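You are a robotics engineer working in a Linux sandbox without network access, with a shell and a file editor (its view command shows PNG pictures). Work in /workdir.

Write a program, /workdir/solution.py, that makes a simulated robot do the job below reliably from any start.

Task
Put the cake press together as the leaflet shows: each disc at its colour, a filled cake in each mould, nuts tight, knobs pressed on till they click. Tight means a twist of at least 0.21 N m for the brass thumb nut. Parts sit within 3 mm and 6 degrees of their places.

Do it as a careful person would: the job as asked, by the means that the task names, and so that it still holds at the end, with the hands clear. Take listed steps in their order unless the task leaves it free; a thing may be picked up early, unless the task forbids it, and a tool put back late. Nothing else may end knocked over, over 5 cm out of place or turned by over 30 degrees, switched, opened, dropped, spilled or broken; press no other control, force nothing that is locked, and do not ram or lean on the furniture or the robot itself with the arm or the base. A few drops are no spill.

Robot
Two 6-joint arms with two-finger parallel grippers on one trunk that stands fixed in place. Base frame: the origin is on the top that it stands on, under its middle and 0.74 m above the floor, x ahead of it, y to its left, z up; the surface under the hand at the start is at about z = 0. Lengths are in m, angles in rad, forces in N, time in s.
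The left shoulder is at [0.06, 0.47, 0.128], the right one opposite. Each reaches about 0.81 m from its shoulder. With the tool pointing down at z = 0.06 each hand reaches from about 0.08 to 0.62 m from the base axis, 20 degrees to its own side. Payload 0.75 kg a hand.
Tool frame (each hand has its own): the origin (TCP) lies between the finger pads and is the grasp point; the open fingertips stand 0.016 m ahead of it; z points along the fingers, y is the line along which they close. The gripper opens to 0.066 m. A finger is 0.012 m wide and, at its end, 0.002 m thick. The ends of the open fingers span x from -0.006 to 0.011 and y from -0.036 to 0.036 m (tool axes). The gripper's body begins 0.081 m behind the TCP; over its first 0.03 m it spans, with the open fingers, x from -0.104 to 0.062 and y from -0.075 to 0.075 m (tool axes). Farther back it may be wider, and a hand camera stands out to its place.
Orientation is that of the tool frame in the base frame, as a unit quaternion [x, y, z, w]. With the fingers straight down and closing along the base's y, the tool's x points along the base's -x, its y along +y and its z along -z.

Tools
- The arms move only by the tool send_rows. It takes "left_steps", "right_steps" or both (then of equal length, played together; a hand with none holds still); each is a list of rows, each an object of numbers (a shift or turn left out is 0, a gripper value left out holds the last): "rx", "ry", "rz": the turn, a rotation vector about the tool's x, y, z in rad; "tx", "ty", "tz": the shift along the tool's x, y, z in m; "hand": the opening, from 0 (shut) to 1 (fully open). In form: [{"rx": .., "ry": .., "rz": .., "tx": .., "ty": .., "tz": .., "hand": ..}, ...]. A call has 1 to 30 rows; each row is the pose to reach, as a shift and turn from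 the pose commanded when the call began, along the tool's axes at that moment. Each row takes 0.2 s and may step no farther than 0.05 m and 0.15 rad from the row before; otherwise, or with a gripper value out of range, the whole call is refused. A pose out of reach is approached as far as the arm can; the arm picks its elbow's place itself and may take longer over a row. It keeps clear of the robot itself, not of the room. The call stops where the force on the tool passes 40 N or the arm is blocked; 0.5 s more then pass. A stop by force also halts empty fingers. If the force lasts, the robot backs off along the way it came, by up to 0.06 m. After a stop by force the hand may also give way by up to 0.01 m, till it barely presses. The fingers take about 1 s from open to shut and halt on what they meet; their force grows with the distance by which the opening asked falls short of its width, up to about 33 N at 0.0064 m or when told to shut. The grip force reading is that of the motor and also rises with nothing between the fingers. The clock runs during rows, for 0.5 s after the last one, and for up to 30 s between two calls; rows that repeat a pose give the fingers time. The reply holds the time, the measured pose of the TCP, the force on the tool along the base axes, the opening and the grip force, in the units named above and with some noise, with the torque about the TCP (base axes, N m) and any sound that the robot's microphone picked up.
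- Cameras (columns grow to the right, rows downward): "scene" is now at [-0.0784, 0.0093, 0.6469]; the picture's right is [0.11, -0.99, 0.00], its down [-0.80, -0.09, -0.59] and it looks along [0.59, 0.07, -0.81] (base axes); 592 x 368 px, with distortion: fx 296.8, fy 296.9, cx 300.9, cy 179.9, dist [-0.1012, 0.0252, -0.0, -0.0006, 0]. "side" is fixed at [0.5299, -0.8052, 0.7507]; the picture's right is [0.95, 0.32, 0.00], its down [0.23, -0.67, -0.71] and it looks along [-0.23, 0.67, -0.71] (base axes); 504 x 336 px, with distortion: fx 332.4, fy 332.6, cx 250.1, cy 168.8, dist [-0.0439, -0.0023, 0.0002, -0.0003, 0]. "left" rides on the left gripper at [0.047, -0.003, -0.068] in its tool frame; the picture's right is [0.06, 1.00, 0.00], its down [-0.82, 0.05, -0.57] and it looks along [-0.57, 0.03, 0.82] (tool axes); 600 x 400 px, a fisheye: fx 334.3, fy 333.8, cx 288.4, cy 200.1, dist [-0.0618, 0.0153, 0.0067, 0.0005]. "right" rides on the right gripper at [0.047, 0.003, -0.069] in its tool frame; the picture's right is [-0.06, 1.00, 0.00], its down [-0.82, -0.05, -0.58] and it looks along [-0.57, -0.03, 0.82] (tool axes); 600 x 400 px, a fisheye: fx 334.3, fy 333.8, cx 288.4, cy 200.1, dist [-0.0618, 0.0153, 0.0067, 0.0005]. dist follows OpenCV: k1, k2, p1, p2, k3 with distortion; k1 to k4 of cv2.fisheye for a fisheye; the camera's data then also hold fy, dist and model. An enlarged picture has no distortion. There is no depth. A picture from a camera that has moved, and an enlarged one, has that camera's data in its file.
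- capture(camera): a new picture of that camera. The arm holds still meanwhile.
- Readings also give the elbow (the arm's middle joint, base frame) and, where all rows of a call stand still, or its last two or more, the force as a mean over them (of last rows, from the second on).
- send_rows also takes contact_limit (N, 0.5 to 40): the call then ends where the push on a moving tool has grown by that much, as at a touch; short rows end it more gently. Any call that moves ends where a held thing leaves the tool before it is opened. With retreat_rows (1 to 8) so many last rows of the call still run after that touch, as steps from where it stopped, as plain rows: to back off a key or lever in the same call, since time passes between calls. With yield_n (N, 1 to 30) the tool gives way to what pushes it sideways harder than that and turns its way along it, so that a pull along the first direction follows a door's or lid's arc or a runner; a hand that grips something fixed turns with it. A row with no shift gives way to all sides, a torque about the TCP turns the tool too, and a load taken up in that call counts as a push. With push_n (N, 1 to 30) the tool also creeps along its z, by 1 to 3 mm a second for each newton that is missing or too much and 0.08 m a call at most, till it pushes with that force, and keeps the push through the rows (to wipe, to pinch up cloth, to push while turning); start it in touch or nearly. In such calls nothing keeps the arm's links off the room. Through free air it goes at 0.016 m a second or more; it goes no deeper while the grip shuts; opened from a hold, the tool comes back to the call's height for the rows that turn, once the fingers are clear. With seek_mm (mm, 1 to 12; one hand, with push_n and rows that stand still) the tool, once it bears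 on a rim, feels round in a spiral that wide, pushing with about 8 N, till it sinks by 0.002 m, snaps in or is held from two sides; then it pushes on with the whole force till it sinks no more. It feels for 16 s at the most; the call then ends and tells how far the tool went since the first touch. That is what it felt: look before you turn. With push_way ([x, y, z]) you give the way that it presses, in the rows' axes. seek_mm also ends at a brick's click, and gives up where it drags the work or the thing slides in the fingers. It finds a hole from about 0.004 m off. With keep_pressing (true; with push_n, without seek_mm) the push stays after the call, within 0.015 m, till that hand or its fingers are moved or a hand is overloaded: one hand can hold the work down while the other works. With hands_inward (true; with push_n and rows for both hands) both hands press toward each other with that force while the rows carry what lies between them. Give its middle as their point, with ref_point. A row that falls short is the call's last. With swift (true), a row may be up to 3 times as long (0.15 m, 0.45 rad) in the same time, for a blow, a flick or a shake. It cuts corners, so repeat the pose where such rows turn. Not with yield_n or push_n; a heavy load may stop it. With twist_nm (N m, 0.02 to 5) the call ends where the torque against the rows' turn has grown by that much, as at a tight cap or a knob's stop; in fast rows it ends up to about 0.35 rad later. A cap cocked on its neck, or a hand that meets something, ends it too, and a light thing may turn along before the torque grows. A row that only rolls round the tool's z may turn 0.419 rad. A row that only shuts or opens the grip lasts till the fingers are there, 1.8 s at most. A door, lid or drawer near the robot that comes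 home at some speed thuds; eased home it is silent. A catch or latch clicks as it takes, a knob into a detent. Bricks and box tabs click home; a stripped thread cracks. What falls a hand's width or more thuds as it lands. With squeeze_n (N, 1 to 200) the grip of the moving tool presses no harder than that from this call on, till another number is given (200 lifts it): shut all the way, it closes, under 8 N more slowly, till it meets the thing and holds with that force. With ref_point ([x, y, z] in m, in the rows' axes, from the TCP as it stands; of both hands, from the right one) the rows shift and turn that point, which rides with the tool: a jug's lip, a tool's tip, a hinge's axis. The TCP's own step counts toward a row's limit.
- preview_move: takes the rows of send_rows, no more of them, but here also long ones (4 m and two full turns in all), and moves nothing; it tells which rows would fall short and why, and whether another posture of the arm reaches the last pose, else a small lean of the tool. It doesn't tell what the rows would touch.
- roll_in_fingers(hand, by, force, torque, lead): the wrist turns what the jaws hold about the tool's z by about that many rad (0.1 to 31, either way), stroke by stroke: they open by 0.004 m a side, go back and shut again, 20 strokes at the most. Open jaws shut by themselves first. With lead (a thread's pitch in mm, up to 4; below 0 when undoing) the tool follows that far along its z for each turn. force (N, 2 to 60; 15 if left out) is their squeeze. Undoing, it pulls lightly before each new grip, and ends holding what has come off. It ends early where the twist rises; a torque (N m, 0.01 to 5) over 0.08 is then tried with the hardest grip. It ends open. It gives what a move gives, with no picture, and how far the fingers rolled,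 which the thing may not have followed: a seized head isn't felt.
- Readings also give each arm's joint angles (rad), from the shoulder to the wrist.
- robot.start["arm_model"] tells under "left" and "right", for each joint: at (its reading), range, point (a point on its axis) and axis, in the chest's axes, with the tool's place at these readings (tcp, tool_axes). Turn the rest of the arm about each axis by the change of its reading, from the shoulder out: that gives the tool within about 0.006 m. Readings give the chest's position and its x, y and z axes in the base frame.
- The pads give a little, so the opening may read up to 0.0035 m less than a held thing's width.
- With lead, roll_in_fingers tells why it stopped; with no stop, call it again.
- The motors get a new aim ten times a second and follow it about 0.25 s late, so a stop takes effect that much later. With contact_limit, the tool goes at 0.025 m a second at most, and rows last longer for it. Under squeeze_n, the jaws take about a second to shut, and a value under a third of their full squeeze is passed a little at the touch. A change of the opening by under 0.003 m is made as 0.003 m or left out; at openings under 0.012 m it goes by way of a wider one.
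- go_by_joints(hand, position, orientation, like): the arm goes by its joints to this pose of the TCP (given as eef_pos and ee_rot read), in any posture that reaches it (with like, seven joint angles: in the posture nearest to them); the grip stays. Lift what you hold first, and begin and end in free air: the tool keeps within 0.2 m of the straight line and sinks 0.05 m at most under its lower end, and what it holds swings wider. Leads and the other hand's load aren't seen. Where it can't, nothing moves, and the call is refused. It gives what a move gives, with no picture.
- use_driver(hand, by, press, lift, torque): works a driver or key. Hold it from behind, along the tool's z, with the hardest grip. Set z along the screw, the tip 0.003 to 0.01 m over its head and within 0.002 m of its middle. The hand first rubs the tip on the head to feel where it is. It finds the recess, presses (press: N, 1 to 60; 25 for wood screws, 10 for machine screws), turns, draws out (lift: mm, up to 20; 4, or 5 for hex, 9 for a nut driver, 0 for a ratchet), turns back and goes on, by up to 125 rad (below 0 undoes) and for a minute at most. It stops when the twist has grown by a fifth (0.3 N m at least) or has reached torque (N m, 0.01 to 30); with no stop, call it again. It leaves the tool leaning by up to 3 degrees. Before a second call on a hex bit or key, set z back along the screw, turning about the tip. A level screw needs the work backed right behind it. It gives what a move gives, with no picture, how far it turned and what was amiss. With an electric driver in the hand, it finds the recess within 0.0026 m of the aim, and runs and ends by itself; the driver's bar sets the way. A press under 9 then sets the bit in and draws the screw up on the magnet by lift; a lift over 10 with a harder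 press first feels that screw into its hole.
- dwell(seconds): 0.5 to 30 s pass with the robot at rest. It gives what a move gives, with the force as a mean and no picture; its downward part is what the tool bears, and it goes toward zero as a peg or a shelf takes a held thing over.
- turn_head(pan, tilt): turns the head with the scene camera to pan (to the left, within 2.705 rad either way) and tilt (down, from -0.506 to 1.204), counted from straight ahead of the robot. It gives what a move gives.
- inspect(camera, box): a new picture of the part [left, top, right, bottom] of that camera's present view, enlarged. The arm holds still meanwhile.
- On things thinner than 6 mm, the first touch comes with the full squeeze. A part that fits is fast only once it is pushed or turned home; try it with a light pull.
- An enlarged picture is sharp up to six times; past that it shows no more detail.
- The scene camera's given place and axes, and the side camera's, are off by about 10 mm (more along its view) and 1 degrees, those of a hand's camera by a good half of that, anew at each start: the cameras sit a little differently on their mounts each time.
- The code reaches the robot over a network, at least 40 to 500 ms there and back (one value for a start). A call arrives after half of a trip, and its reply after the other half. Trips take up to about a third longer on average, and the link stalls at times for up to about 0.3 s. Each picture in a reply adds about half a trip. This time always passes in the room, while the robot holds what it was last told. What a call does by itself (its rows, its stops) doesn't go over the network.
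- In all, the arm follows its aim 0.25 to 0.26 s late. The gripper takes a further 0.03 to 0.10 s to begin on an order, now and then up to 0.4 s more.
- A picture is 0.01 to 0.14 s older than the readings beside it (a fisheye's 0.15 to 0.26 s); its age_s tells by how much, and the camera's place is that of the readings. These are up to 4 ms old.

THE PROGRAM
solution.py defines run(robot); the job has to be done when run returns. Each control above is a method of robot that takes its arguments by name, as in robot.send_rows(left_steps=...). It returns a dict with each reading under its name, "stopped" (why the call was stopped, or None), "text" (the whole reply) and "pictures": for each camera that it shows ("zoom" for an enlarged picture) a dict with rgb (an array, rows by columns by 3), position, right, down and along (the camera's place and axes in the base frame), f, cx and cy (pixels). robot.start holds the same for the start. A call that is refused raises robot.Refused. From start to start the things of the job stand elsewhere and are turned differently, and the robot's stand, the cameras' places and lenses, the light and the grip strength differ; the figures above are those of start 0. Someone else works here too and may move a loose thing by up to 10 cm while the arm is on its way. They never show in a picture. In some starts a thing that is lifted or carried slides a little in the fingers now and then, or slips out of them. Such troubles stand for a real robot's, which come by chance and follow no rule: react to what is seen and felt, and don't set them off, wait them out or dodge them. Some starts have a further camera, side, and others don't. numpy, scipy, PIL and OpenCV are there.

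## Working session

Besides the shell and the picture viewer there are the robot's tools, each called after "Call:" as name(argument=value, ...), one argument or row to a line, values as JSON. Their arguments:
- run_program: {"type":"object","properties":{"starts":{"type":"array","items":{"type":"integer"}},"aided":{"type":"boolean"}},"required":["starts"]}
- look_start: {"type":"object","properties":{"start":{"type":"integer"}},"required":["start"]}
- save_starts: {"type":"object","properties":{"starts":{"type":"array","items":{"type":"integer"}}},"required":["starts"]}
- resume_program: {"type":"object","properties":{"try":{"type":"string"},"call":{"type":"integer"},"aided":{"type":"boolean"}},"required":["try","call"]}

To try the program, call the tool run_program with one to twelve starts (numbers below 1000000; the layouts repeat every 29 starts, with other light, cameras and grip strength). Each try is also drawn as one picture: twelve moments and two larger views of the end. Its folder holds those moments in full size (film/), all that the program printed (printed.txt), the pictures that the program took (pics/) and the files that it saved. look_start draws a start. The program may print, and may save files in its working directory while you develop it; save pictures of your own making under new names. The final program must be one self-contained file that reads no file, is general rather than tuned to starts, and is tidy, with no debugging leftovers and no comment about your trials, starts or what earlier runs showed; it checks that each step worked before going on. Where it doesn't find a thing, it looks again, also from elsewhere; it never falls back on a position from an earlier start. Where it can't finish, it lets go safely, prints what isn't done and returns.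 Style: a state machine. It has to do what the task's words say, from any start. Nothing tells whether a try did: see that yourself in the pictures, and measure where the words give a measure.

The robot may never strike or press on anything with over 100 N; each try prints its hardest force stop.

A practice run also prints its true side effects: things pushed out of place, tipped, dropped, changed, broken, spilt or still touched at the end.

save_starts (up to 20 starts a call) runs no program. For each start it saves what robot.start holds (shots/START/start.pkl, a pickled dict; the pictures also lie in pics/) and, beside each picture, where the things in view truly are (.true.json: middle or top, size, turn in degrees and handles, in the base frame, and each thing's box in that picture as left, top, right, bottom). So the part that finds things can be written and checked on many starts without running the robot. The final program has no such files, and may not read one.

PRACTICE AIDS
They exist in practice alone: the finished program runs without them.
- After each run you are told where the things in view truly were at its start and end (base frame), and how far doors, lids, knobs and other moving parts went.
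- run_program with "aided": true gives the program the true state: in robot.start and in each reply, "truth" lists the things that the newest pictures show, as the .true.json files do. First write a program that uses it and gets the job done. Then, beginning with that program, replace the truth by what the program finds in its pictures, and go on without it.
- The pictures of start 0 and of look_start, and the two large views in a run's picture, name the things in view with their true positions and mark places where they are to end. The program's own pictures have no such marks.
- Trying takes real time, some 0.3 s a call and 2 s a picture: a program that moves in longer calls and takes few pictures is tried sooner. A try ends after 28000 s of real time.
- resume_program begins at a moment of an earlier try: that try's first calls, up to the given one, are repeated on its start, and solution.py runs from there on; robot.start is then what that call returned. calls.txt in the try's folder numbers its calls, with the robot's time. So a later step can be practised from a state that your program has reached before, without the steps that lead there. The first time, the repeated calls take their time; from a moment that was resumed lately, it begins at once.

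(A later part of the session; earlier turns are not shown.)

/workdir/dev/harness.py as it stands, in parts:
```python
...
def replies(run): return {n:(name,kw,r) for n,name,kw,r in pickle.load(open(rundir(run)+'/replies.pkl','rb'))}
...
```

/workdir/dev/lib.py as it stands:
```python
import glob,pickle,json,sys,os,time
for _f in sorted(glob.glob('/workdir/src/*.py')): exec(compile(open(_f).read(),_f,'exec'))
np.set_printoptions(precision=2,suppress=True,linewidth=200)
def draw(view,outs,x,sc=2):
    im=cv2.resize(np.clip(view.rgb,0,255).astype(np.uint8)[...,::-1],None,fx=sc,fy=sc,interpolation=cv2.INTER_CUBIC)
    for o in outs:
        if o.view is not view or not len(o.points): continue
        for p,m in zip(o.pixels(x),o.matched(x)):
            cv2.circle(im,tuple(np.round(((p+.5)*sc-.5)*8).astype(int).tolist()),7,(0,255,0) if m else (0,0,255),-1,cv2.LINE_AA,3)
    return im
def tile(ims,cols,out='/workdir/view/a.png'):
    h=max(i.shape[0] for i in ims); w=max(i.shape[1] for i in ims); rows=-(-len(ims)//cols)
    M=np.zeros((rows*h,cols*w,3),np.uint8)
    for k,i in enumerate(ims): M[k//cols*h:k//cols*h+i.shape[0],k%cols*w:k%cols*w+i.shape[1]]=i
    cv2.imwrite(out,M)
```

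Call:
run_program(
  starts=[2,21,5,6,7,8,11,12,14,16,18,28],
  aided=true,
)

```text
start 2: the program ran to its end; ended at 755 s after 457 calls; force stops 0; side effects: none; picture: runs/030_start2/film.png
truly, at the start (base frame, m): red pattern disc middle [0.385, 0.237, 0.007], turned -86.0 degrees; tall ring mould middle [0.316, 0.391, 0.025], turned 176.0 degrees; filled cake middle [0.403, -0.272, 0.017], turned -87.0 degrees; plunger middle [0.009, -0.125, 0.057], turned 107.0 degrees; yellow pattern disc middle [0.388, 0.31, 0.007], turned 180.0 degrees; tall ring mould middle [0.472, 0.357, 0.025], turned 179.0 degrees; filled cake middle [0.478, -0.269, 0.017], turned -17.0 degrees; plunger middle [0.417, 0.116, 0.057], turned 123.0 degrees; green pattern disc middle [0.3, 0.317, 0.007], turned -84.0 degrees; tall ring mould middle [0.579, 0.461, 0.025], turned -28.0 degrees; filled cake middle [0.553, -0.265, 0.017], turned 53.0 degrees; plunger middle [0.403, -0.012, 0.057], turned -63.0 degrees; guide bar middle [0.127, 0.039, 0.006], turned -73.0 degrees; black knob middle [0.127, 0.26, 0.014], turned -76.0 degrees; black knob middle [0.215, 0.276, 0.014], turned -95.0 degrees; black knob middle [0.06, 0.345, 0.014], turned 86.0 degrees
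truly, at the end (base frame, m): red pattern disc middle [0.3, 0.146, 0.023], turned -105.0 degrees; tall ring mould middle [0.3, 0.066, 0.041], turned 144.0 degrees; filled cake middle [0.301, 0.147, 0.043], turned -53.0 degrees; plunger middle [0.009, -0.125, 0.057], turned 107.0 degrees; yellow pattern disc middle [0.3, 0.066, 0.023], turned 144.0 degrees; tall ring mould middle [0.301, -0.017, 0.041], turned 140.0 degrees; filled cake middle [0.477, -0.27, 0.017], turned -14.0 degrees; plunger middle [0.417, 0.116, 0.057], turned 123.0 degrees; green pattern disc middle [0.301, -0.017, 0.023], turned 136.0 degrees; tall ring mould middle [0.299, 0.146, 0.041], turned -87.0 degrees; filled cake middle [0.297, 0.067, 0.043], turned 107.0 degrees; plunger middle [0.403, -0.012, 0.057], turned -63.0 degrees; guide bar middle [0.127, 0.039, 0.006], turned -73.0 degrees; black knob middle [0.127, 0.26, 0.014], turned -76.0 degrees; black knob middle [0.215, 0.276, 0.014], turned -95.0 degrees; black knob middle [0.06, 0.345, 0.014], turned 86.0 degrees
Setback in ALIGN: the right hand does not get where it should
Setback in CARRY: the cake has slipped out of the fingers
Setback in GRASP: the fingers missed the cake
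Setback in CARRY: the cake has slipped out of the fingers
Setback in CENTRE_CAKE: the right hand does not get where it should
Setback in CARRY: the cake has slipped out of the fingers
Setback in APPROACH: the cake is not where it was
Not done: cake 2, cake 3, plunger 1, plunger 2, plunger 3, bar 1, nut 1, nut 2, knob 1, knob 2, knob 3

start 21: the program ran to its end; ended at 1236 s after 689 calls; force stops 0; side effects: none; picture: runs/030_start21/film.png
truly, at the start (base frame, m): red pattern disc middle [0.281, 0.292, 0.007], turned -97.0 degrees; tall ring mould middle [0.169, 0.365, 0.025], turned -61.0 degrees; filled cake middle [0.293, -0.527, 0.017], turned -73.0 degrees; plunger middle [0.034, -0.312, 0.057], turned 112.0 degrees; yellow pattern disc middle [0.371, 0.236, 0.007], turned -31.0 degrees; tall ring mould middle [0.444, 0.385, 0.025], turned 166.0 degrees; filled cake middle [0.364, -0.505, 0.017], turned -3.0 degrees; plunger middle [0.451, -0.165, 0.057], turned -90.0 degrees; green pattern disc middle [0.351, 0.129, 0.007], turned -103.0 degrees; tall ring mould middle [0.53, 0.281, 0.025], turned 140.0 degrees; filled cake middle [0.436, -0.483, 0.017], turned 67.0 degrees; plunger middle [0.44, -0.028, 0.057], turned 180.0 degrees; guide bar middle [0.148, -0.06, 0.006], turned -70.0 degrees; black knob middle [0.246, 0.127, 0.014], turned -76.0 degrees; black knob middle [0.183, 0.135, 0.014], turned -126.0 degrees; black knob middle [0.039, 0.215, 0.014], turned -112.0 degrees
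truly, at the end (base frame, m): red pattern disc middle [0.3, -0.002, 0.023], turned -108.0 degrees; tall ring mould middle [0.3, -0.167, 0.041], turned -130.0 degrees; filled cake middle [0.299, -0.085, 0.043], turned 5.0 degrees; plunger middle [0.3, -0.085, 0.113], turned 71.0 degrees; yellow pattern disc middle [0.301, -0.086, 0.023], turned -60.0 degrees; tall ring mould middle [0.3, -0.085, 0.041], turned 106.0 degrees; filled cake middle [0.301, -0.167, 0.043], turned 56.0 degrees; plunger middle [0.301, -0.001, 0.113], turned -74.0 degrees; green pattern disc middle [0.3, -0.167, 0.023], turned 115.0 degrees; tall ring mould middle [0.301, -0.002, 0.041], turned 100.0 degrees; filled cake middle [0.302, -0.002, 0.043], turned 126.0 degrees; plunger middle [0.301, -0.167, 0.113], turned 10.0 degrees; guide bar middle [0.3, -0.085, 0.108], turned -90.0 degrees; black knob middle [0.246, 0.127, 0.014], turned -76.0 degrees; black knob middle [0.183, 0.135, 0.014], turned -126.0 degrees; black knob middle [0.039, 0.215, 0.014], turned -112.0 degrees
Setback in APPROACH: the disc is not where it was
Setback in CARRY: the right arm was stopped: stopped in row 5 (right hand): the held thing left the tool; the commanded pose is now the measured one
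Setback in CARRY: the left arm was stopped: stopped in row 9 (left hand): the held thing left the tool; the commanded pose is now the measured one
Setback in ALIGN: the nut is not in the fingers as it was
Setback in APPROACH: the nut is not where it was
Setback in APPROACH: the nut is not where it was
Setback in APPROACH: the nut is not where it was
Setback in ALIGN: the nut is not in the fingers as it was
Not done: nut 1, nut 2, knob 1, knob 2, knob 3

start 5: the program ran to its end; ended at 2011 s after 1014 calls; force stops 0; side effects: none; picture: runs/030_start5/film.png
truly, at the start (base frame, m): red pattern disc middle [0.385, 0.217, 0.007], turned 173.0 degrees; tall ring mould middle [0.263, 0.309, 0.025], turned 121.0 degrees; filled cake middle [0.35, -0.413, 0.017], turned -87.0 degrees; plunger middle [0.095, -0.19, 0.057], turned 13.0 degrees; yellow pattern disc middle [0.469, 0.24, 0.007], turned -80.0 degrees; tall ring mould middle [0.331, 0.405, 0.025], turned 165.0 degrees; filled cake middle [0.425, -0.409, 0.017], turned -17.0 degrees; plunger middle [0.367, -0.285, 0.057], turned 107.0 degrees; green pattern disc middle [0.301, 0.217, 0.007], turned -64.0 degrees; tall ring mould middle [0.587, 0.261, 0.025], turned -142.0 degrees; filled cake middle [0.499, -0.405, 0.017], turned 53.0 degrees; plunger middle [0.417, -0.063, 0.057], turned 83.0 degrees; guide bar middle [0.196, -0.035, 0.006], turned -92.0 degrees; black knob middle [0.128, 0.156, 0.014], turned 171.0 degrees; black knob middle [0.14, 0.084, 0.014], turned 18.0 degrees; black knob middle [0.098, 0.225, 0.014], turned 165.0 degrees
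truly, at the end (base frame, m): red pattern disc middle [0.3, 0.047, 0.023], turned 161.0 degrees; tall ring mould middle [0.3, 0.046, 0.041], turned 101.0 degrees; filled cake middle [0.302, -0.035, 0.043], turned -31.0 degrees; plunger middle [0.3, -0.115, 0.113], turned -14.0 degrees; tall ring mould middle [0.301, -0.036, 0.041], turned 115.0 degrees; filled cake middle [0.3, 0.046, 0.043], turned 40.0 degrees; plunger middle [0.301, -0.036, 0.113], turned 138.0 degrees; green pattern disc middle [0.3, -0.117, 0.023], turned -84.0 degrees; tall ring mould middle [0.3, -0.116, 0.041], turned -41.0 degrees; filled cake middle [0.301, -0.116, 0.043], turned 107.0 degrees; plunger middle [0.3, 0.046, 0.113], turned 105.0 degrees; guide bar middle [0.3, -0.035, 0.108], turned -90.0 degrees; black knob middle [0.301, -0.036, 0.171], turned 156.0 degrees; black knob middle [0.3, 0.046, 0.171], turned -13.0 degrees; black knob middle [0.3, -0.116, 0.172], turned 168.0 degrees; brass thumb nut middle [0.3, 0.103, 0.123], turned -149.0 degrees
Setback in CARRY: the cake has slipped out of the fingers
Setback in GRASP: the fingers missed the cake
Setback in GRASP: the right arm was stopped: stopped in row 3 (right hand): the held thing left the tool; the commanded pose is now the measured one
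Setback in GRASP: the right arm was stopped: stopped in row 4 (right hand): the held thing left the tool; the commanded pose is now the measured one
Setback in GRASP: the right arm was stopped: stopped in row 4 (right hand): the held thing left the tool; the commanded pose is now the measured one
Setback in GRASP: the right arm was stopped: stopped in row 2 (right hand): the held thing left the tool; the commanded pose is now the measured one

start 6: the program ran to its end; ended at 1859 s after 1025 calls; force stops 0; side effects: none; picture: runs/030_start6/film.png
truly, at the start (base frame, m): red pattern disc middle [0.384, 0.263, 0.007], turned -73.0 degrees; tall ring mould middle [0.257, 0.416, 0.025], turned -167.0 degrees; filled cake middle [0.245, -0.415, 0.017], turned -100.0 degrees; plunger middle [0.285, -0.272, 0.057], turned -168.0 degrees; yellow pattern disc middle [0.445, 0.042, 0.007], turned 171.0 degrees; tall ring mould middle [0.385, 0.349, 0.025], turned -94.0 degrees; filled cake middle [0.319, -0.429, 0.017], turned -30.0 degrees; plunger middle [0.397, -0.247, 0.057], turned -56.0 degrees; green pattern disc middle [0.259, 0.267, 0.007], turned 93.0 degrees; tall ring mould middle [0.392, 0.451, 0.025], turned 168.0 degrees; filled cake middle [0.393, -0.442, 0.017], turned 40.0 degrees; plunger middle [0.536, -0.334, 0.057], turned -53.0 degrees; guide bar middle [0.139, -0.041, 0.006], turned 101.0 degrees; black knob middle [0.233, 0.198, 0.014], turned 57.0 degrees; black knob middle [0.06, 0.154, 0.014], turned 13.0 degrees; black knob middle [0.141, 0.246, 0.014], turned -7.0 degrees
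truly, at the end (base frame, m): red pattern disc middle [0.301, 0.047, 0.023], turned -84.0 degrees; tall ring mould middle [0.301, -0.116, 0.041], turned 124.0 degrees; filled cake middle [0.301, -0.036, 0.043], turned -55.0 degrees; plunger middle [0.301, 0.046, 0.113], turned -137.0 degrees; yellow pattern disc middle [0.3, -0.035, 0.023], turned 163.0 degrees; tall ring mould middle [0.301, 0.046, 0.041], turned -134.0 degrees; filled cake middle [0.301, 0.046, 0.043], turned -83.0 degrees; plunger middle [0.301, -0.036, 0.113], turned -27.0 degrees; green pattern disc middle [0.3, -0.116, 0.023], turned 70.0 degrees; tall ring mould middle [0.3, -0.035, 0.041], turned 108.0 degrees; filled cake middle [0.302, -0.117, 0.042], turned 91.0 degrees; plunger middle [0.301, -0.116, 0.111], turned -14.0 degrees; guide bar middle [0.3, -0.035, 0.108], turned 90.0 degrees; black knob middle [0.301, -0.116, 0.171], turned 88.0 degrees; black knob middle [0.301, -0.036, 0.171], turned 14.0 degrees; black knob middle [0.301, 0.046, 0.171], turned 54.0 degrees
Setback in CARRY: the cake has slipped out of the fingers
Setback in GRASP: the fingers missed the cake
Setback in CARRY: the cake has slipped out of the fingers
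Setback in ALIGN: the right hand does not get where it should
Setback in LOWER: the right hand does not get where it should
Setback in LOWER: the right hand does not get where it should
Setback in VERIFY: the knob does not sit in its place
Setback in APPROACH: the knob is not where it was
Setback in APPROACH: the knob is not where it was
Setback in APPROACH: the knob is not where it was
Not done: knob 3

start 7: the program ran to its end; ended at 1893 s after 1087 calls; force stops 0; side effects: none; picture: runs/030_start7/film.png
truly, at the start (base frame, m): red pattern disc middle [0.42, 0.161, 0.007], turned -82.0 degrees; tall ring mould middle [0.221, 0.359, 0.025], turned 50.0 degrees; filled cake middle [0.259, -0.338, 0.017], turned -98.0 degrees; plunger middle [0.149, -0.215, 0.057], turned 6.0 degrees; yellow pattern disc middle [0.371, 0.249, 0.007], turned -110.0 degrees; tall ring mould middle [0.225, 0.466, 0.025], turned -52.0 degrees; filled cake middle [0.333, -0.348, 0.017], turned -28.0 degrees; plunger middle [0.375, -0.185, 0.057], turned -31.0 degrees; green pattern disc middle [0.28, 0.27, 0.007], turned 75.0 degrees; tall ring mould middle [0.346, 0.376, 0.025], turned -64.0 degrees; filled cake middle [0.408, -0.359, 0.017], turned 42.0 degrees; plunger middle [0.376, 0.025, 0.057], turned 179.0 degrees; guide bar middle [0.125, 0.063, 0.006], turned -100.0 degrees; black knob middle [0.186, 0.257, 0.014], turned 99.0 degrees; black knob middle [0.129, 0.29, 0.014], turned -92.0 degrees; black knob middle [0.005, 0.245, 0.014], turned 14.0 degrees
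truly, at the end (base frame, m): red pattern disc middle [0.25, 0.097, 0.023], turned 50.0 degrees; tall ring mould middle [0.25, -0.066, 0.041], turned 21.0 degrees; filled cake middle [0.249, 0.016, 0.043], turned -52.0 degrees; plunger middle [0.251, 0.016, 0.113], turned 6.0 degrees; yellow pattern disc middle [0.25, 0.016, 0.023], turned -140.0 degrees; tall ring mould middle [0.251, 0.096, 0.041], turned -109.0 degrees; filled cake middle [0.251, -0.066, 0.043], turned 16.0 degrees; plunger middle [0.251, -0.066, 0.113], turned -11.0 degrees; green pattern disc middle [0.249, -0.066, 0.023], turned 26.0 degrees; tall ring mould middle [0.251, 0.016, 0.041], turned -114.0 degrees; filled cake middle [0.251, 0.094, 0.043], turned 83.0 degrees; plunger middle [0.251, 0.096, 0.113], turned 179.0 degrees; guide bar middle [0.25, 0.015, 0.108], turned -90.0 degrees; black knob middle [0.186, 0.257, 0.014], turned 99.0 degrees; black knob middle [0.111, -0.058, 0.014], turned -103.0 degrees; black knob middle [0.252, 0.095, 0.173], turned 15.0 degrees
Setback in ALIGN: the left hand does not get where it should
Setback in GRASP: the fingers missed the cake
Setback in ALIGN: the right hand does not get where it should
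Setback in CARRY: the cake has slipped out of the fingers
Setback in CARRY: the cake has slipped out of the fingers
Setback in GRASP: the fingers missed the cake
Setback in GRASP: the fingers missed the cake
Setback in ALIGN: the right hand does not get where it should
Setback in PRESS: the right hand does not get where it should
Setback in VERIFY: the knob does not sit in its place
Setback in ALIGN: the right hand does not get where it should
Setback in ALIGN: the right hand does not get where it should
Setback in ALIGN: the right hand does not get where it should
Setback in ALIGN: the right hand does not get where it should
Not done: knob 1, knob 2, knob 3

start 8: the program ran to its end; ended at 2172 s after 1250 calls; force stops 2, the hardest at 40 N; side effects: none; picture: runs/030_start8/film.png
truly, at the start (base frame, m): red pattern disc middle [0.319, 0.132, 0.007], turned -167.0 degrees; tall ring mould middle [0.308, 0.271, 0.025], turned -81.0 degrees; filled cake middle [0.291, -0.516, 0.017], turned -70.0 degrees; plunger middle [0.366, -0.193, 0.057], turned -22.0 degrees; yellow pattern disc middle [0.433, 0.174, 0.007], turned 123.0 degrees; tall ring mould middle [0.303, 0.359, 0.025], turned -177.0 degrees; filled cake middle [0.361, -0.49, 0.017], turned 0.0 degrees; plunger middle [0.21, -0.343, 0.057], turned -74.0 degrees; green pattern disc middle [0.221, 0.205, 0.007], turned -116.0 degrees; tall ring mould middle [0.467, 0.295, 0.025], turned -83.0 degrees; filled cake middle [0.431, -0.464, 0.017], turned 70.0 degrees; plunger middle [0.363, -0.09, 0.057], turned 152.0 degrees; guide bar middle [0.145, -0.099, 0.006], turned -96.0 degrees; black knob middle [0.106, 0.154, 0.014], turned 50.0 degrees; black knob middle [0.115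, 0.232, 0.014], turned 18.0 degrees; black knob middle [0.189, 0.282, 0.014], turned -79.0 degrees
truly, at the end (base frame, m): red pattern disc middle [0.251, -0.004, 0.023], turned -23.0 degrees; tall ring mould middle [0.251, -0.166, 0.041], turned -49.0 degrees; filled cake middle [0.251, -0.087, 0.043], turned -6.0 degrees; plunger middle [0.251, -0.166, 0.113], turned -3.0 degrees; yellow pattern disc middle [0.25, -0.086, 0.023], turned 104.0 degrees; tall ring mould middle [0.25, -0.087, 0.041], turned 134.0 degrees; filled cake middle [0.25, -0.166, 0.043], turned 61.0 degrees; plunger middle [0.252, -0.005, 0.112], turned -44.0 degrees; green pattern disc middle [0.251, -0.167, 0.023], turned -52.0 degrees; tall ring mould middle [0.251, -0.004, 0.041], turned -125.0 degrees; filled cake middle [0.25, -0.002, 0.042], turned 147.0 degrees; plunger middle [0.249, -0.087, 0.113], turned 160.0 degrees; guide bar middle [0.25, -0.085, 0.108], turned -90.0 degrees; black knob middle [0.252, -0.005, 0.171], turned 14.0 degrees; black knob middle [0.37, -0.001, 0.014], turned 170.0 degrees; black knob middle [0.249, -0.087, 0.171], turned 55.0 degrees
Setback in ALIGN: the left hand does not get where it should
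Setback in GRASP: the right arm was stopped: stopped in row 1 (right hand): the held thing left the tool; the commanded pose is now the measured one
Setback in GRASP: the right arm was stopped: stopped in row 1 (right hand): the held thing left the tool; the commanded pose is now the measured one
Setback in LOWER: the left hand does not get where it should
Setback in LOWER: the left hand does not get where it should
Setback in ALIGN: the left hand does not get where it should
Setback in ALIGN: the left hand does not get where it should
Setback in PRESS: row 1 steps farther than a row can; nothing moved
Setback in PRESS: row 1 steps farther than a row can; nothing moved
Setback in CHOOSE: no knob can be taken
Setback in CHOOSE: no knob can be taken
Setback in CHOOSE: no knob can be taken
Setback in CHOOSE: no knob can be taken
Setback in CHOOSE: no knob can be taken
Setback in CHOOSE: no knob can be taken
Not done: knob 3

start 11: the program ran to its end; ended at 638 s after 376 calls; force stops 0; side effects: none; picture: runs/030_start11/film.png
truly, at the start (base frame, m): red pattern disc middle [0.318, 0.236, 0.007], turned -87.0 degrees; tall ring mould middle [0.254, 0.394, 0.025], turned -94.0 degrees; filled cake middle [0.227, -0.371, 0.017], turned -111.0 degrees; plunger middle [-0.008, -0.347, 0.057], turned -54.0 degrees; yellow pattern disc middle [0.386, 0.056, 0.007], turned -3.0 degrees; tall ring mould middle [0.342, 0.321, 0.025], turned -93.0 degrees; filled cake middle [0.297, -0.398, 0.017], turned -41.0 degrees; plunger middle [0.381, -0.082, 0.057], turned -126.0 degrees; green pattern disc middle [0.2, 0.21, 0.007], turned -149.0 degrees; tall ring mould middle [0.467, 0.22, 0.025], turned -103.0 degrees; filled cake middle [0.367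, -0.425, 0.017], turned 29.0 degrees; plunger middle [0.322, -0.252, 0.057], turned 74.0 degrees; guide bar middle [0.158, -0.035, 0.006], turned -90.0 degrees; black knob middle [0.1, 0.091, 0.014], turned -76.0 degrees; black knob middle [0.067, 0.318, 0.014], turned 123.0 degrees; black knob middle [0.185, 0.391, 0.014], turned -99.0 degrees
truly, at the end (base frame, m): red pattern disc middle [0.249, 0.048, 0.023], turned -89.0 degrees; tall ring mould middle [0.249, 0.049, 0.041], turned -134.0 degrees; filled cake middle [0.226, -0.372, 0.017], turned -109.0 degrees; plunger middle [-0.008, -0.347, 0.057], turned -54.0 degrees; yellow pattern disc middle [0.25, -0.034, 0.023], turned -22.0 degrees; tall ring mould middle [0.249, -0.035, 0.041], turned -133.0 degrees; filled cake middle [0.297, -0.398, 0.017], turned -41.0 degrees; plunger middle [0.381, -0.082, 0.057], turned -126.0 degrees; green pattern disc middle [0.251, -0.117, 0.023], turned -155.0 degrees; tall ring mould middle [0.251, -0.118, 0.041], turned 36.0 degrees; filled cake middle [0.367, -0.425, 0.017], turned 29.0 degrees; plunger middle [0.322, -0.252, 0.057], turned 74.0 degrees; guide bar middle [0.158, -0.035, 0.006], turned -90.0 degrees; black knob middle [0.1, 0.091, 0.014], turned -76.0 degrees; black knob middle [0.067, 0.318, 0.014], turned 123.0 degrees; black knob middle [0.185, 0.391, 0.014], turned -99.0 degrees
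Setback in ALIGN: the left hand does not get where it should
Setback in ALIGN: the left hand does not get where it should
Setback in GRASP: the right arm was stopped: stopped in row 2 (right hand): the held thing left the tool; the commanded pose is now the measured one
Setback in ALIGN: the cake has slipped out of the fingers
Setback in GRASP: the right arm was stopped: stopped in row 1 (right hand): the held thing left the tool; the commanded pose is now the measured one
Setback in ALIGN: the cake has slipped out of the fingers
Setback in CARRY: the cake has slipped out of the fingers
Setback in GRASP: the right arm was stopped: stopped in row 4 (right hand): the held thing left the tool; the commanded pose is now the measured one
Not done: cake 1, cake 2, cake 3, plunger 1, plunger 2, plunger 3, bar 1, nut 1, nut 2, knob 1, knob 2, knob 3

start 12: the program ran to its end; ended at 1039 s after 603 calls; force stops 0; side effects: none; picture: runs/030_start12/film.png
truly, at the start (base frame, m): red pattern disc middle [0.319, 0.232, 0.007], turned 154.0 degrees; tall ring mould middle [0.252, 0.396, 0.025], turned -87.0 degrees; filled cake middle [0.266, -0.371, 0.017], turned -89.0 degrees; plunger middle [0.341, -0.241, 0.057], turned -159.0 degrees; yellow pattern disc middle [0.359, 0.123, 0.007], turned -142.0 degrees; tall ring mould middle [0.344, 0.319, 0.025], turned -95.0 degrees; filled cake middle [0.341, -0.37, 0.017], turned -19.0 degrees; plunger middle [0.402, -0.145, 0.057], turned 132.0 degrees; green pattern disc middle [0.153, 0.225, 0.007], turned 96.0 degrees; tall ring mould middle [0.372, 0.437, 0.025], turned -125.0 degrees; filled cake middle [0.416, -0.369, 0.017], turned 51.0 degrees; plunger middle [0.386, 0.021, 0.057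], turned -157.0 degrees; guide bar middle [0.11, -0.01, 0.006], turned 95.0 degrees; black knob middle [-0.037, 0.095, 0.014], turned -31.0 degrees; black knob middle [0.107, 0.335, 0.014], turned 102.0 degrees; black knob middle [0.178, 0.379, 0.014], turned 52.0 degrees
truly, at the end (base frame, m): red pattern disc middle [0.249, 0.097, 0.023], turned 154.0 degrees; tall ring mould middle [0.25, 0.013, 0.041], turned -135.0 degrees; filled cake middle [0.25, -0.067, 0.043], turned -46.0 degrees; plunger middle [0.249, 0.012, 0.113], turned -129.0 degrees; yellow pattern disc middle [0.25, 0.014, 0.023], turned -167.0 degrees; tall ring mould middle [0.25, 0.097, 0.041], turned -124.0 degrees; filled cake middle [0.25, 0.098, 0.043], turned 23.0 degrees; plunger middle [0.25, -0.067, 0.113], turned 154.0 degrees; green pattern disc middle [0.25, -0.067, 0.023], turned -76.0 degrees; tall ring mould middle [0.249, -0.067, 0.041], turned 175.0 degrees; filled cake middle [0.25, 0.012, 0.043], turned 103.0 degrees; plunger middle [0.251, 0.096, 0.113], turned -168.0 degrees; guide bar middle [0.11, -0.01, 0.006], turned 95.0 degrees; black knob middle [-0.037, 0.095, 0.014], turned -31.0 degrees; black knob middle [0.107, 0.335, 0.014], turned 102.0 degrees; black knob middle [0.178, 0.379, 0.014], turned 52.0 degrees
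Setback in APPROACH: the disc is not where it was
Setback in ALIGN: the left hand does not get where it should
Setback in ALIGN: the left hand does not get where it should
Setback in GRASP: the fingers missed the cake
Setback in ALIGN: the cake has slipped out of the fingers
Setback in CARRY: the cake has slipped out of the fingers
Setback in CHOOSE: no bar can be taken
Setback in CHOOSE: no bar can be taken
Setback in CHOOSE: no bar can be taken
Setback in CHOOSE: no bar can be taken
Setback in CHOOSE: no bar can be taken
Setback in CHOOSE: no bar can be taken
Not done: bar 1, nut 1, nut 2, knob 1, knob 2, knob 3

start 14: the program ran to its end; ended at 1818 s after 910 calls; force stops 0; side effects: none; picture: runs/030_start14/film.png
truly, at the start (base frame, m): red pattern disc middle [0.41, 0.218, 0.007], turned -55.0 degrees; tall ring mould middle [0.317, 0.428, 0.025], turned 170.0 degrees; filled cake middle [0.267, -0.314, 0.017], turned -100.0 degrees; plunger middle [0.057, -0.253, 0.057], turned -93.0 degrees; yellow pattern disc middle [0.539, 0.314, 0.007], turned -112.0 degrees; tall ring mould middle [0.395, 0.542, 0.025], turned -169.0 degrees; filled cake middle [0.341, -0.328, 0.017], turned -30.0 degrees; plunger middle [0.369, -0.207, 0.057], turned -86.0 degrees; green pattern disc middle [0.295, 0.296, 0.007], turned 110.0 degrees; tall ring mould middle [0.516, 0.398, 0.025], turned 89.0 degrees; filled cake middle [0.415, -0.342, 0.017], turned 40.0 degrees; plunger middle [0.429, -0.083, 0.057], turned 114.0 degrees; guide bar middle [0.208, 0.065, 0.006], turned -90.0 degrees; black knob middle [0.148, 0.199, 0.014], turned -115.0 degrees; black knob middle [0.09, 0.337, 0.014], turned -64.0 degrees; black knob middle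 [0.213, 0.387, 0.014], turned 172.0 degrees
truly, at the end (base frame, m): red pattern disc middle [0.3, 0.146, 0.023], turned -65.0 degrees; tall ring mould middle [0.301, -0.018, 0.041], turned 110.0 degrees; filled cake middle [0.3, 0.145, 0.043], turned -82.0 degrees; plunger middle [0.302, 0.145, 0.113], turned -75.0 degrees; yellow pattern disc middle [0.301, 0.065, 0.023], turned -82.0 degrees; tall ring mould middle [0.301, 0.064, 0.041], turned 124.0 degrees; filled cake middle [0.302, -0.016, 0.043], turned -1.0 degrees; plunger middle [0.302, 0.063, 0.113], turned -50.0 degrees; green pattern disc middle [0.3, -0.017, 0.023], turned -80.0 degrees; tall ring mould middle [0.301, 0.146, 0.041], turned 40.0 degrees; filled cake middle [0.301, 0.065, 0.043], turned 87.0 degrees; plunger middle [0.301, -0.019, 0.113], turned 136.0 degrees; guide bar middle [0.3, 0.065, 0.108], turned -90.0 degrees; black knob middle [0.302, 0.063, 0.171], turned -143.0 degrees; black knob middle [0.301, -0.018, 0.171], turned 63.0 degrees; black knob middle [0.302, 0.145, 0.171], turned -148.0 degrees
Setback in APPROACH: the mould is not where it was
Setback in ALIGN: the right hand does not get where it should
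Setback in ALIGN: the right hand does not get where it should
Setback in GRASP: the right arm was stopped: stopped in row 1 (right hand): the held thing left the tool; the commanded pose is now the measured one
Setback in ALIGN: the right hand does not get where it should
Not confirmed by the last look: mould 2
Not confirmed by the last look: plunger 2
Not confirmed by the last look: plunger 3

start 16: the program ran to its end; ended at 1743 s after 951 calls; force stops 0; side effects: none; picture: runs/030_start16/film.png
truly, at the start (base frame, m): red pattern disc middle [0.21, 0.137, 0.007], turned 95.0 degrees; tall ring mould middle [0.184, 0.347, 0.025], turned 32.0 degrees; filled cake middle [0.281, -0.485, 0.017], turned -80.0 degrees; plunger middle [0.382, -0.168, 0.057], turned -143.0 degrees; yellow pattern disc middle [0.334, 0.193, 0.007], turned -120.0 degrees; tall ring mould middle [0.281, 0.327, 0.025], turned -145.0 degrees; filled cake middle [0.355, -0.473, 0.017], turned -10.0 degrees; plunger middle [0.345, 0.06, 0.057], turned -113.0 degrees; green pattern disc middle [0.238, 0.225, 0.007], turned 49.0 degrees; tall ring mould middle [0.451, 0.294, 0.025], turned 140.0 degrees; filled cake middle [0.429, -0.46, 0.017], turned 60.0 degrees; plunger middle [0.076, -0.326, 0.057], turned -172.0 degrees; guide bar middle [0.152, -0.075, 0.006], turned -94.0 degrees; black knob middle [0.048, 0.095, 0.014], turned 132.0 degrees; black knob middle [0.026, 0.176, 0.014], turned 38.0 degrees; black knob middle [0.064, 0.276, 0.014], turned -96.0 degrees
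truly, at the end (base frame, m): red pattern disc middle [0.251, -0.003, 0.023], turned 85.0 degrees; tall ring mould middle [0.25, -0.166, 0.041], turned -46.0 degrees; filled cake middle [0.251, -0.086, 0.043], turned -2.0 degrees; plunger middle [0.252, -0.004, 0.113], turned -111.0 degrees; yellow pattern disc middle [0.251, -0.085, 0.023], turned -150.0 degrees; tall ring mould middle [0.252, -0.004, 0.041], turned -175.0 degrees; filled cake middle [0.249, -0.168, 0.043], turned 52.0 degrees; plunger middle [0.25, -0.166, 0.113], turned -70.0 degrees; green pattern disc middle [0.25, -0.166, 0.023], turned -162.0 degrees; tall ring mould middle [0.252, -0.085, 0.041], turned 90.0 degrees; filled cake middle [0.25, -0.003, 0.043], turned 128.0 degrees; plunger middle [0.252, -0.086, 0.113], turned 163.0 degrees; guide bar middle [0.251, -0.084, 0.108], turned -90.0 degrees; black knob middle [0.048, 0.095, 0.014], turned 132.0 degrees; black knob middle [0.252, -0.086, 0.171], turned -179.0 degrees; black knob middle [0.252, -0.004, 0.171], turned -123.0 degrees
Setback in GRASP: the right arm was stopped: stopped in row 4 (right hand): the held thing left the tool; the commanded pose is now the measured one
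Setback in CARRY: the right arm was stopped: stopped in row 6 (right hand): the held thing left the tool; the commanded pose is now the measured one
Setback in SCREW: the right hand does not get where it should
Setback in LOWER: the left hand does not get where it should
Setback in LOWER: the left hand does not get where it should
Setback in CHOOSE: no knob can be taken
Setback in CHOOSE: no knob can be taken
Setback in CHOOSE: no knob can be taken
Setback in CHOOSE: no knob can be taken
Setback in CHOOSE: no knob can be taken
Setback in CHOOSE: no knob can be taken
Not done: knob 3

start 18: the program ran to its end; ended at 1745 s after 974 calls; force stops 0; side effects: press cake broken; picture: runs/030_start18/film.png
truly, at the start (base frame, m): red pattern disc middle [0.312, 0.222, 0.007], turned -96.0 degrees; tall ring mould middle [0.301, 0.393, 0.025], turned 167.0 degrees; filled cake middle [0.221, -0.429, 0.017], turned -89.0 degrees; plunger middle [0.1, -0.339, 0.057], turned -52.0 degrees; yellow pattern disc middle [0.388, 0.109, 0.007], turned -4.0 degrees; tall ring mould middle [0.299, 0.311, 0.025], turned -90.0 degrees; filled cake middle [0.296, -0.428, 0.017], turned -19.0 degrees; plunger middle [0.387, -0.12, 0.057], turned -82.0 degrees; green pattern disc middle [0.205, 0.221, 0.007], turned -114.0 degrees; tall ring mould middle [0.417, 0.362, 0.025], turned -93.0 degrees; filled cake middle [0.371, -0.426, 0.017], turned 51.0 degrees; plunger middle [0.35, -0.271, 0.057], turned 155.0 degrees; guide bar middle [0.123, -0.009, 0.006], turned -96.0 degrees; black knob middle [-0.012, 0.124, 0.014], turned -41.0 degrees; black knob middle [0.185, 0.298, 0.014], turned 180.0 degrees; black knob middle [-0.061, 0.243, 0.014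], turned -8.0 degrees
truly, at the end (base frame, m): red pattern disc middle [0.25, 0.046, 0.023], turned -96.0 degrees; tall ring mould middle [0.25, -0.037, 0.041], turned 119.0 degrees; filled cake middle [0.25, -0.12, 0.038], turned -31.0 degrees; plunger middle [0.25, -0.117, 0.104], turned -43.0 degrees; yellow pattern disc middle [0.25, -0.036, 0.023], turned -43.0 degrees; tall ring mould middle [0.25, 0.047, 0.041], turned -120.0 degrees; filled cake middle [0.248, 0.048, 0.043], turned 42.0 degrees; plunger middle [0.25, 0.047, 0.113], turned 28.0 degrees; green pattern disc middle [0.249, -0.117, 0.023], turned -112.0 degrees; tall ring mould middle [0.25, -0.117, 0.041], turned -143.0 degrees; filled cake middle [0.252, -0.035, 0.043], turned 110.0 degrees; plunger middle [0.251, -0.037, 0.113], turned -165.0 degrees; guide bar middle [0.251, -0.036, 0.108], turned -90.0 degrees; black knob middle [0.251, -0.117, 0.164], turned -31.0 degrees; black knob middle [0.251, -0.037, 0.171], turned 117.0 degrees; black knob middle [0.25, 0.047, 0.171], turned 62.0 degrees
Setback in APPROACH: the disc is not where it was
Setback in CARRY: the mould cannot be set down as it is held
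Setback in VERIFY: the knob does not sit in its place
Setback in APPROACH: the knob is not where it was
Setback in APPROACH: the knob is not where it was
Setback in APPROACH: the knob is not where it was
Setback in APPROACH: the knob is not where it was
Setback in APPROACH: the knob is not where it was
Not done: knob 3

start 28: the program ran to its end; ended at 1010 s after 516 calls; force stops 0; side effects: none; picture: runs/030_start28/film.png
truly, at the start (base frame, m): red pattern disc middle [0.385, 0.167, 0.007], turned -112.0 degrees; tall ring mould middle [0.343, 0.411, 0.025], turned -59.0 degrees; filled cake middle [0.244, -0.43, 0.017], turned -101.0 degrees; plunger middle [0.398, 0.015, 0.057], turned 34.0 degrees; yellow pattern disc middle [0.478, 0.215, 0.007], turned -89.0 degrees; tall ring mould middle [0.379, 0.302, 0.025], turned -85.0 degrees; filled cake middle [0.318, -0.444, 0.017], turned -31.0 degrees; plunger middle [0.604, -0.352, 0.057], turned 80.0 degrees; green pattern disc middle [0.179, 0.091, 0.007], turned -85.0 degrees; tall ring mould middle [0.587, 0.336, 0.025], turned 165.0 degrees; filled cake middle [0.392, -0.458, 0.017], turned 39.0 degrees; plunger middle [0.4, -0.259, 0.057], turned 153.0 degrees; guide bar middle [0.109, 0.053, 0.006], turned 94.0 degrees; black knob middle [0.286, 0.189, 0.014], turned -59.0 degrees; black knob middle [0.297, 0.249, 0.014], turned -97.0 degrees; black knob middle [0.06, 0.336, 0.014], turned -74.0 degrees
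truly, at the end (base frame, m): red pattern disc middle [0.3, 0.046, 0.023], turned -123.0 degrees; tall ring mould middle [0.301, 0.045, 0.041], turned -109.0 degrees; filled cake middle [0.298, 0.046, 0.043], turned -157.0 degrees; plunger middle [0.398, 0.015, 0.057], turned 34.0 degrees; yellow pattern disc middle [0.3, -0.034, 0.023], turned -109.0 degrees; tall ring mould middle [0.299, -0.033, 0.041], turned -126.0 degrees; filled cake middle [0.318, -0.444, 0.017], turned -31.0 degrees; plunger middle [0.604, -0.352, 0.057], turned 80.0 degrees; green pattern disc middle [0.3, -0.118, 0.023], turned -105.0 degrees; tall ring mould middle [0.3, -0.118, 0.041], turned 85.0 degrees; filled cake middle [0.391, -0.457, 0.017], turned 39.0 degrees; plunger middle [0.4, -0.259, 0.057], turned 153.0 degrees; guide bar middle [0.109, 0.053, 0.006], turned 94.0 degrees; black knob middle [0.286, 0.189, 0.014], turned -59.0 degrees; black knob middle [0.297, 0.249, 0.014], turned -97.0 degrees; black knob middle [0.06, 0.336, 0.014], turned -74.0 degrees
Setback in APPROACH: the mould is not where it was
Setback in CARRY: the cake has slipped out of the fingers
Setback in CARRY: the cake has slipped out of the fingers
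Setback in GRASP: the fingers missed the cake
Setback in GRASP: the fingers missed the cake
Setback in GRASP: the fingers missed the cake
Setback in GRASP: the fingers missed the cake
Setback in CARRY: the cake has slipped out of the fingers
Not done: cake 2, cake 3, plunger 1, plunger 2, plunger 3, bar 1, nut 1, nut 2, knob 1, knob 2, knob 3
```

```bash
cd /workdir
python dev/sum.py 030_start28 7; python dev/sum.py 030_start11 0; cat dev/rd.py dev/tr.py
```

```text
#217 mould 2 l RELAY l0 c4.1: w=56.8 t=524 [0.1 -0.0 -0.0] tilt 0.0 TRUE [1.0 0.0 0.0] tilt 0
#240 mould 2 r l0 c0.0: w=56.8 t=586 [-0.6 -1.7 -0.4] tilt 0.0 TRUE [0.6 -1.0 0.0] tilt 0
#267 cake 0 r l10 c1.2: #281LEFT w=42.2
   !! CARRY: the cake has slipped out of the fingers SURVEY#286 SEARCH#297
#297 cake 0 r l10 c1.7: #309LEFT w=41.2 t=688 [-2.0 -3.2 -0.0] tilt 0.0 TRUE [-2.3 -3.0 0.0] tilt 0 LEVEL_CAKE#323 t=704 [-2.1 -3.3 0.0] tilt 0.0 TRUE [-2.3 -3.0 0.0] tilt 0 CENTRE_CAKE#330 t=732 [0.3 -2.6 0.0] tilt 0.0 TRUE [0.7 -2.0 0.0] tilt 0 CENTRE_CAKE#345 t=754 [-0.9 -1.1 0.0] tilt 0.0 TRUE [-1.3 -1.0 0.0] tilt 0
#356 cake 1 r l0 c0.0: #369LEFT w=41.8
   !! CARRY: the cake has slipped out of the fingers SURVEY#374 SEARCH#385
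#385 cake 1 r l10 c1.2: #398LEFT
   !! GRASP: the fingers missed the cake SURVEY#400 SEARCH#411
#411 cake 1 r l10 c1.2: #425LEFT
   !! GRASP: the fingers missed the cake SURVEY#427 SEARCH#438
#438 cake 1 r l0 c2.0: #449LEFT
   !! GRASP: the fingers missed the cake #450LEFT SURVEY#451 SEARCH#462
#462 cake 1 r l20 c3.1: #475LEFT
   !! GRASP: the fingers missed the cake SURVEY#477 SEARCH#488
#488 cake 1 r l20 c3.2: #500LEFT w=42.2
   !! CARRY: the cake has slipped out of the fingers SURVEY#505 SEARCH#516
#516 CHOOSE
   !! Not done: cake 2, cake 3, plunger 1, plunger 2, plunger 3, bar 1, nut 1, nut 2, knob 1, knob 2, knob 3 GIVE_UP#516
030_start11 CLEAR_VIEW#0 SURVEY#3 SEARCH#67
#67 disc 0 l l10 c3.0: w=50.0 t=188 [-0.7 -0.0 -0.1] tilt 0.0 TRUE [-0.4 -0.2 0.0] tilt 0
#91 disc 1 l l0 c0.0: w=50.0 t=231 [-0.0 -0.3 -0.2] tilt 0.0 TRUE [0.5 -0.2 0.0] tilt 0
#121 disc 2 l l10 c3.0: w=50.4
   !! ALIGN: the left hand does not get where it should t=294 [-0.5 -0.2 -0.3] tilt 0.0 TRUE [0.5 -0.2 0.0] tilt 0
#160 mould 0 l l0 c0.0: w=56.9 t=338 [-1.3 1.7 -0.6] tilt 0.0 TRUE [-0.4 1.8 0.0] tilt 0
#183 mould 1 l l0 c0.0: w=56.9 t=380 [-0.6 0.3 -0.5] tilt 0.0 TRUE [-0.5 -0.2 0.0] tilt 0
#209 mould 2 l l10 c3.7: w=56.9
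   !! ALIGN: the left hand does not get where it should t=462 [1.3 -0.7 -0.2] tilt 0.0 TRUE [1.5 -1.2 0.0] tilt 0
#256 cake 0 r l0 c0.0: #273LEFT
   !! GRASP: the right arm was stopped: stopped in row 2 (right hand): the held thing left the tool; t w=41.8
   !! ALIGN: the cake has slipped out of the fingers SURVEY#280 SEARCH#292
#292 cake 0 r l10 c1.2: #304LEFT
   !! GRASP: the right arm was stopped: stopped in row 1 (right hand): the held thing left the tool; t w=41.8
   !! ALIGN: the cake has slipped out of the fingers SURVEY#311 SEARCH#323
#323 cake 0 r l10 c1.7: #335LEFT w=41.4
   !! CARRY: the cake has slipped out of the fingers SURVEY#340 SEARCH#351
#351 cake 0 r l20 c3.0: #363LEFT
   !! GRASP: the right arm was stopped: stopped in row 4 (right hand): the held thing left the tool; t w=41.8 SURVEY#365 SEARCH#376
#376 CHOOSE
   !! Not done: cake 1, cake 2, cake 3, plunger 1, plunger 2, plunger 3, bar 1, nut 1, nut 2, knob 1, knob 2, kno GIVE_UP#376
import sys; sys.path.insert(0,'/workdir/dev')
from harness import *
run,a0,b0=sys.argv[1],int(sys.argv[2]),int(sys.argv[3]); R=replies(run)
cks=sorted(glob.glob(rundir(run)+'/ck/*'),key=os.path.getmtime); last=None
for n in range(a0,b0+1):
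    if n not in R or 'left_eef_pos' not in R[n][2]: continue
    ck=[f for f in cks if int(os.path.basename(f)[:4])<n][-1]
    if ck!=last: A,_=load(ck); last=ck; print(os.path.basename(ck))
    name,kw,r=R[n]; h=kw.get('hand') or ('left' if 'left_steps' in kw else 'right'); a=[x for x in A.arms if x.hand==h][0]; a.read(r)
    x=difference(a.tool@a.held.frame,A.transfer.goal)[:3] if a.held else difference(a.tool,(A.stance if a is A.arm or not A.transfer.brace else A.transfer.brace).tool)[:3]
    print(n,name[:4],len(kw.get(h+'_steps',[])),h[0],'t%.0f'%r['clock'],f1(x*1000),'w%.1f'%(r[h+'_gripper_width']*1000),'g%.0f'%r[h+'_gripper_force'],'F',f1(r.get(h+'_mean force',r[h+'_contact_force'])),'Mz',r[h+'_moment'][2],'roll %.2f'%a.readings[5])
from harness import *
run,name,a0,b0=sys.argv[1],sys.argv[2],int(sys.argv[3]),int(sys.argv[4]); R=replies(run)
cks=sorted(glob.glob(rundir(run)+'/ck/*'),key=os.path.getmtime); last=None
for n in range(a0,b0+1):
    if n not in R: continue
    ck=[f for f in cks if int(os.path.basename(f)[:4])<n][-1]
    if ck!=last: A,_=load(ck); last=ck
    nm,kw,r=R[n]; a=A.arm
    if 'left_eef_pos' in r: a.read(r)
    if nm=='capture' and r.get('truth'):
        class S: truth=r['truth']
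        p=a.held.moved(a.tool) if a.held else A.transfer.part; c=apply(p.frame,p.kind.height/2*UP)
        print(n,os.path.basename(ck)[5:-4],'part-goal',f1((p.place-A.transfer.goal[:3,3])*1000),'true-belief',truth_near(S,name,c),'toolx',f1(a.tool[:2,0]),f1(a.held.frame[:3,3]*1000) if a.held else '')
```

```bash
cd /workdir/dev && cat > gr.py <<'E'
from harness import *
run,a,b=sys.argv[1],int(sys.argv[2]),int(sys.argv[3]); R=replies(run)
for n in range(a,b+1):
    if n in R and 'left_eef_pos' in R[n][2]:
        name,kw,r=R[n]; h=kw.get('hand') or ('left' if 'left_steps' in kw else 'right'); rows=kw.get(h+'_steps',[{}])
        print(n,name[:4],len(rows),'cmd %.1f'%(rows[-1].get('hand',-1/66)*66),'w %.1f g %.1f z %.1f'%(r[h+'_gripper_width']*1e3,r[h+'_gripper_force'],r[h+'_eef_pos'][2]*1e3),'t %.1f'%r['clock'],(r['stopped'] or '')[:50])
E
python gr.py 030_start28 278 286; python gr.py 030_start28 306 316;  python gr.py 030_start28 395 400; echo; python gr.py 030_start11 268 280; echo; python sum.py 030_start18 7 | head -4; python sum.py 030_start21 7 | head -8
```

```text
278 send 2 cmd 52.5 w 52.0 g 0.0 z 36.8 t 609.3 
279 send 2 cmd 49.0 w 49.0 g 0.0 z 36.7 t 610.6 
280 send 2 cmd 45.5 w 45.0 g 0.0 z 36.6 t 612.0 
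281 send 2 cmd 42.0 w 41.4 g 1.7 z 36.6 t 613.4 stopped in row 2 (right hand): the held thing left
282 go_b 1 cmd -1.0 w 42.5 g 1.2 z 36.7 t 614.5 
283 send 8 cmd -1.0 w 42.2 g 0.0 z 53.1 t 617.0 
285 go_b 1 cmd -1.0 w 42.2 g 0.0 z 53.1 t 618.8 
286 send 2 cmd 62.0 w 62.2 g 0.1 z 53.1 t 620.4 
306 send 2 cmd 52.5 w 52.2 g 0.1 z 42.0 t 654.1 
307 send 2 cmd 49.0 w 49.2 g 0.1 z 42.0 t 655.4 
308 send 2 cmd 45.5 w 45.2 g 0.1 z 42.1 t 656.8 
309 send 2 cmd 42.0 w 41.2 g 1.9 z 42.2 t 658.9 stopped in row 2 (right hand): the held thing left
310 go_b 1 cmd -1.0 w 41.2 g 2.2 z 42.1 t 660.0 
311 send 8 cmd -1.0 w 41.2 g 1.7 z 58.0 t 662.5 
313 go_b 1 cmd -1.0 w 41.2 g 2.0 z 58.2 t 664.4 
314 send 22 cmd -1.0 w 41.2 g 1.7 z 171.6 t 670.0 
315 send 23 cmd -1.0 w 41.2 g 1.5 z 111.0 t 675.5 
395 send 2 cmd 52.5 w 52.8 g 0.2 z 39.3 t 824.5 
396 send 2 cmd 49.0 w 48.8 g 0.0 z 39.4 t 825.9 
397 send 2 cmd 45.5 w 43.9 g 2.4 z 39.5 t 827.2 
398 send 2 cmd 42.0 w 42.1 g 0.0 z 42.1 t 828.9 stopped in row 2 (right hand): the held thing left
399 go_b 1 cmd -1.0 w 42.2 g 1.0 z 42.0 t 830.1 
400 send 2 cmd 62.0 w 62.3 g 0.0 z 42.0 t 831.6 

268 send 8 cmd -1.0 w 61.6 g 0.1 z 38.6 t 493.8 
269 send 2 cmd 52.5 w 52.6 g 0.2 z 38.7 t 495.1 
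270 send 2 cmd 49.0 w 48.6 g 0.0 z 38.8 t 496.1 
271 send 2 cmd 45.5 w 45.4 g 0.1 z 38.9 t 497.2 
272 send 2 cmd 42.0 w 42.1 g 2.0 z 39.1 t 498.2 
273 send 8 cmd -1.0 w 41.8 g 0.5 z 39.9 t 499.3 stopped in row 2 (right hand): the held thing left
274 go_b 1 cmd -1.0 w 41.8 g 1.3 z 39.9 t 500.2 
276 go_b 1 cmd -1.0 w 41.8 g 1.2 z 40.0 t 501.3 
277 send 30 cmd -1.0 w 41.4 g 0.1 z 117.6 t 508.2 
279 go_b 1 cmd -1.0 w 41.4 g 0.0 z 117.9 t 509.3 
280 send 2 cmd 60.0 w 59.4 g 0.0 z 116.2 t 510.5 

#209 mould 2 l l10 c2.9: w=57.0
   !! CARRY: the mould cannot be set down as it is held t=424 [-0.1 -0.2 -0.5] tilt 0.0 TRUE [0.7 -0.0 0.0] tilt 0
#241 cake 0 r l0 c0.0: #255LEFT w=42.3 ov87:cake0.45 t=481 [0.5 -2.9 -0.0] tilt 0.0 TRUE [1.7 -2.0 10.0] tilt 42 CENTRE_CAKE#273 t=499 [-1.7 -0.3 0.0] tilt 0.0 TRUE [-1.3 -0.0 0.0] tilt 0
#285 cake 1 r l0 c0.0: #300LEFT w=40.3 t=542 [2.9 0.6 0.0] tilt 0.0 TRUE [3.7 -0.0 0.0] tilt 0 CENTRE_CAKE#312 t=560 [1.2 0.5 0.0] tilt 0.0 TRUE [1.7 -0.0 0.0] tilt 0
#210 mould 1 l l10 c2.9: w=56.9 t=461 [-0.7 -0.3 -0.2] tilt 0.0 TRUE [-0.5 -1.2 0.0] tilt 0
#239 mould 2 l RELAY l0 c4.1: w=56.9 t=499 [-0.2 -0.5 -0.0] tilt 0.0 TRUE [1.0 0.0 0.0] tilt 0
#258 mould 2 r l0 c0.1: w=56.9 t=559 [0.2 -0.4 -0.4] tilt 0.0 TRUE [0.5 -0.2 0.0] tilt 0
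#290 cake 0 r l0 c0.0: w=42.5 t=600 [2.8 0.1 0.0] tilt 0.0 TRUE [2.5 -0.2 0.0] tilt 0 CENTRE_CAKE#315 t=616 [1.7 0.7 0.0] tilt 0.0 TRUE [1.5 0.8 0.0] tilt 0
#326 cake 1 r l0 c0.0: w=42.5 t=658 [-4.0 2.3 0.0] tilt 0.0 TRUE [-3.5 1.8 0.0] tilt 0 LEVEL_CAKE#351 t=670 [-3.8 1.8 0.0] tilt 0.0 TRUE [-3.5 1.8 0.0] tilt 0 CENTRE_CAKE#358 t=690 [-1.0 0.0 0.0] tilt 0.0 TRUE [-0.5 -0.2 0.0] tilt 0
#371 cake 2 r l0 c0.0: #382LEFT w=42.1 t=731 [1.9 -0.2 0.0] tilt 0.0 TRUE [1.5 -0.2 0.0] tilt 0
#397 plunger 0 r l0 c0.0: w=10.5 ov133:rece0.00 t=767 [1.2 2.1 -1.4] tilt 0.1 TRUE [1.5 1.8 0.0] tilt 0
#418 plunger 1 r l0 c0.0: w=10.5 t=807 [-0.5 -1.3 1.1] tilt 0.7 TRUE [0.5 -0.2 0.0] tilt 0
```

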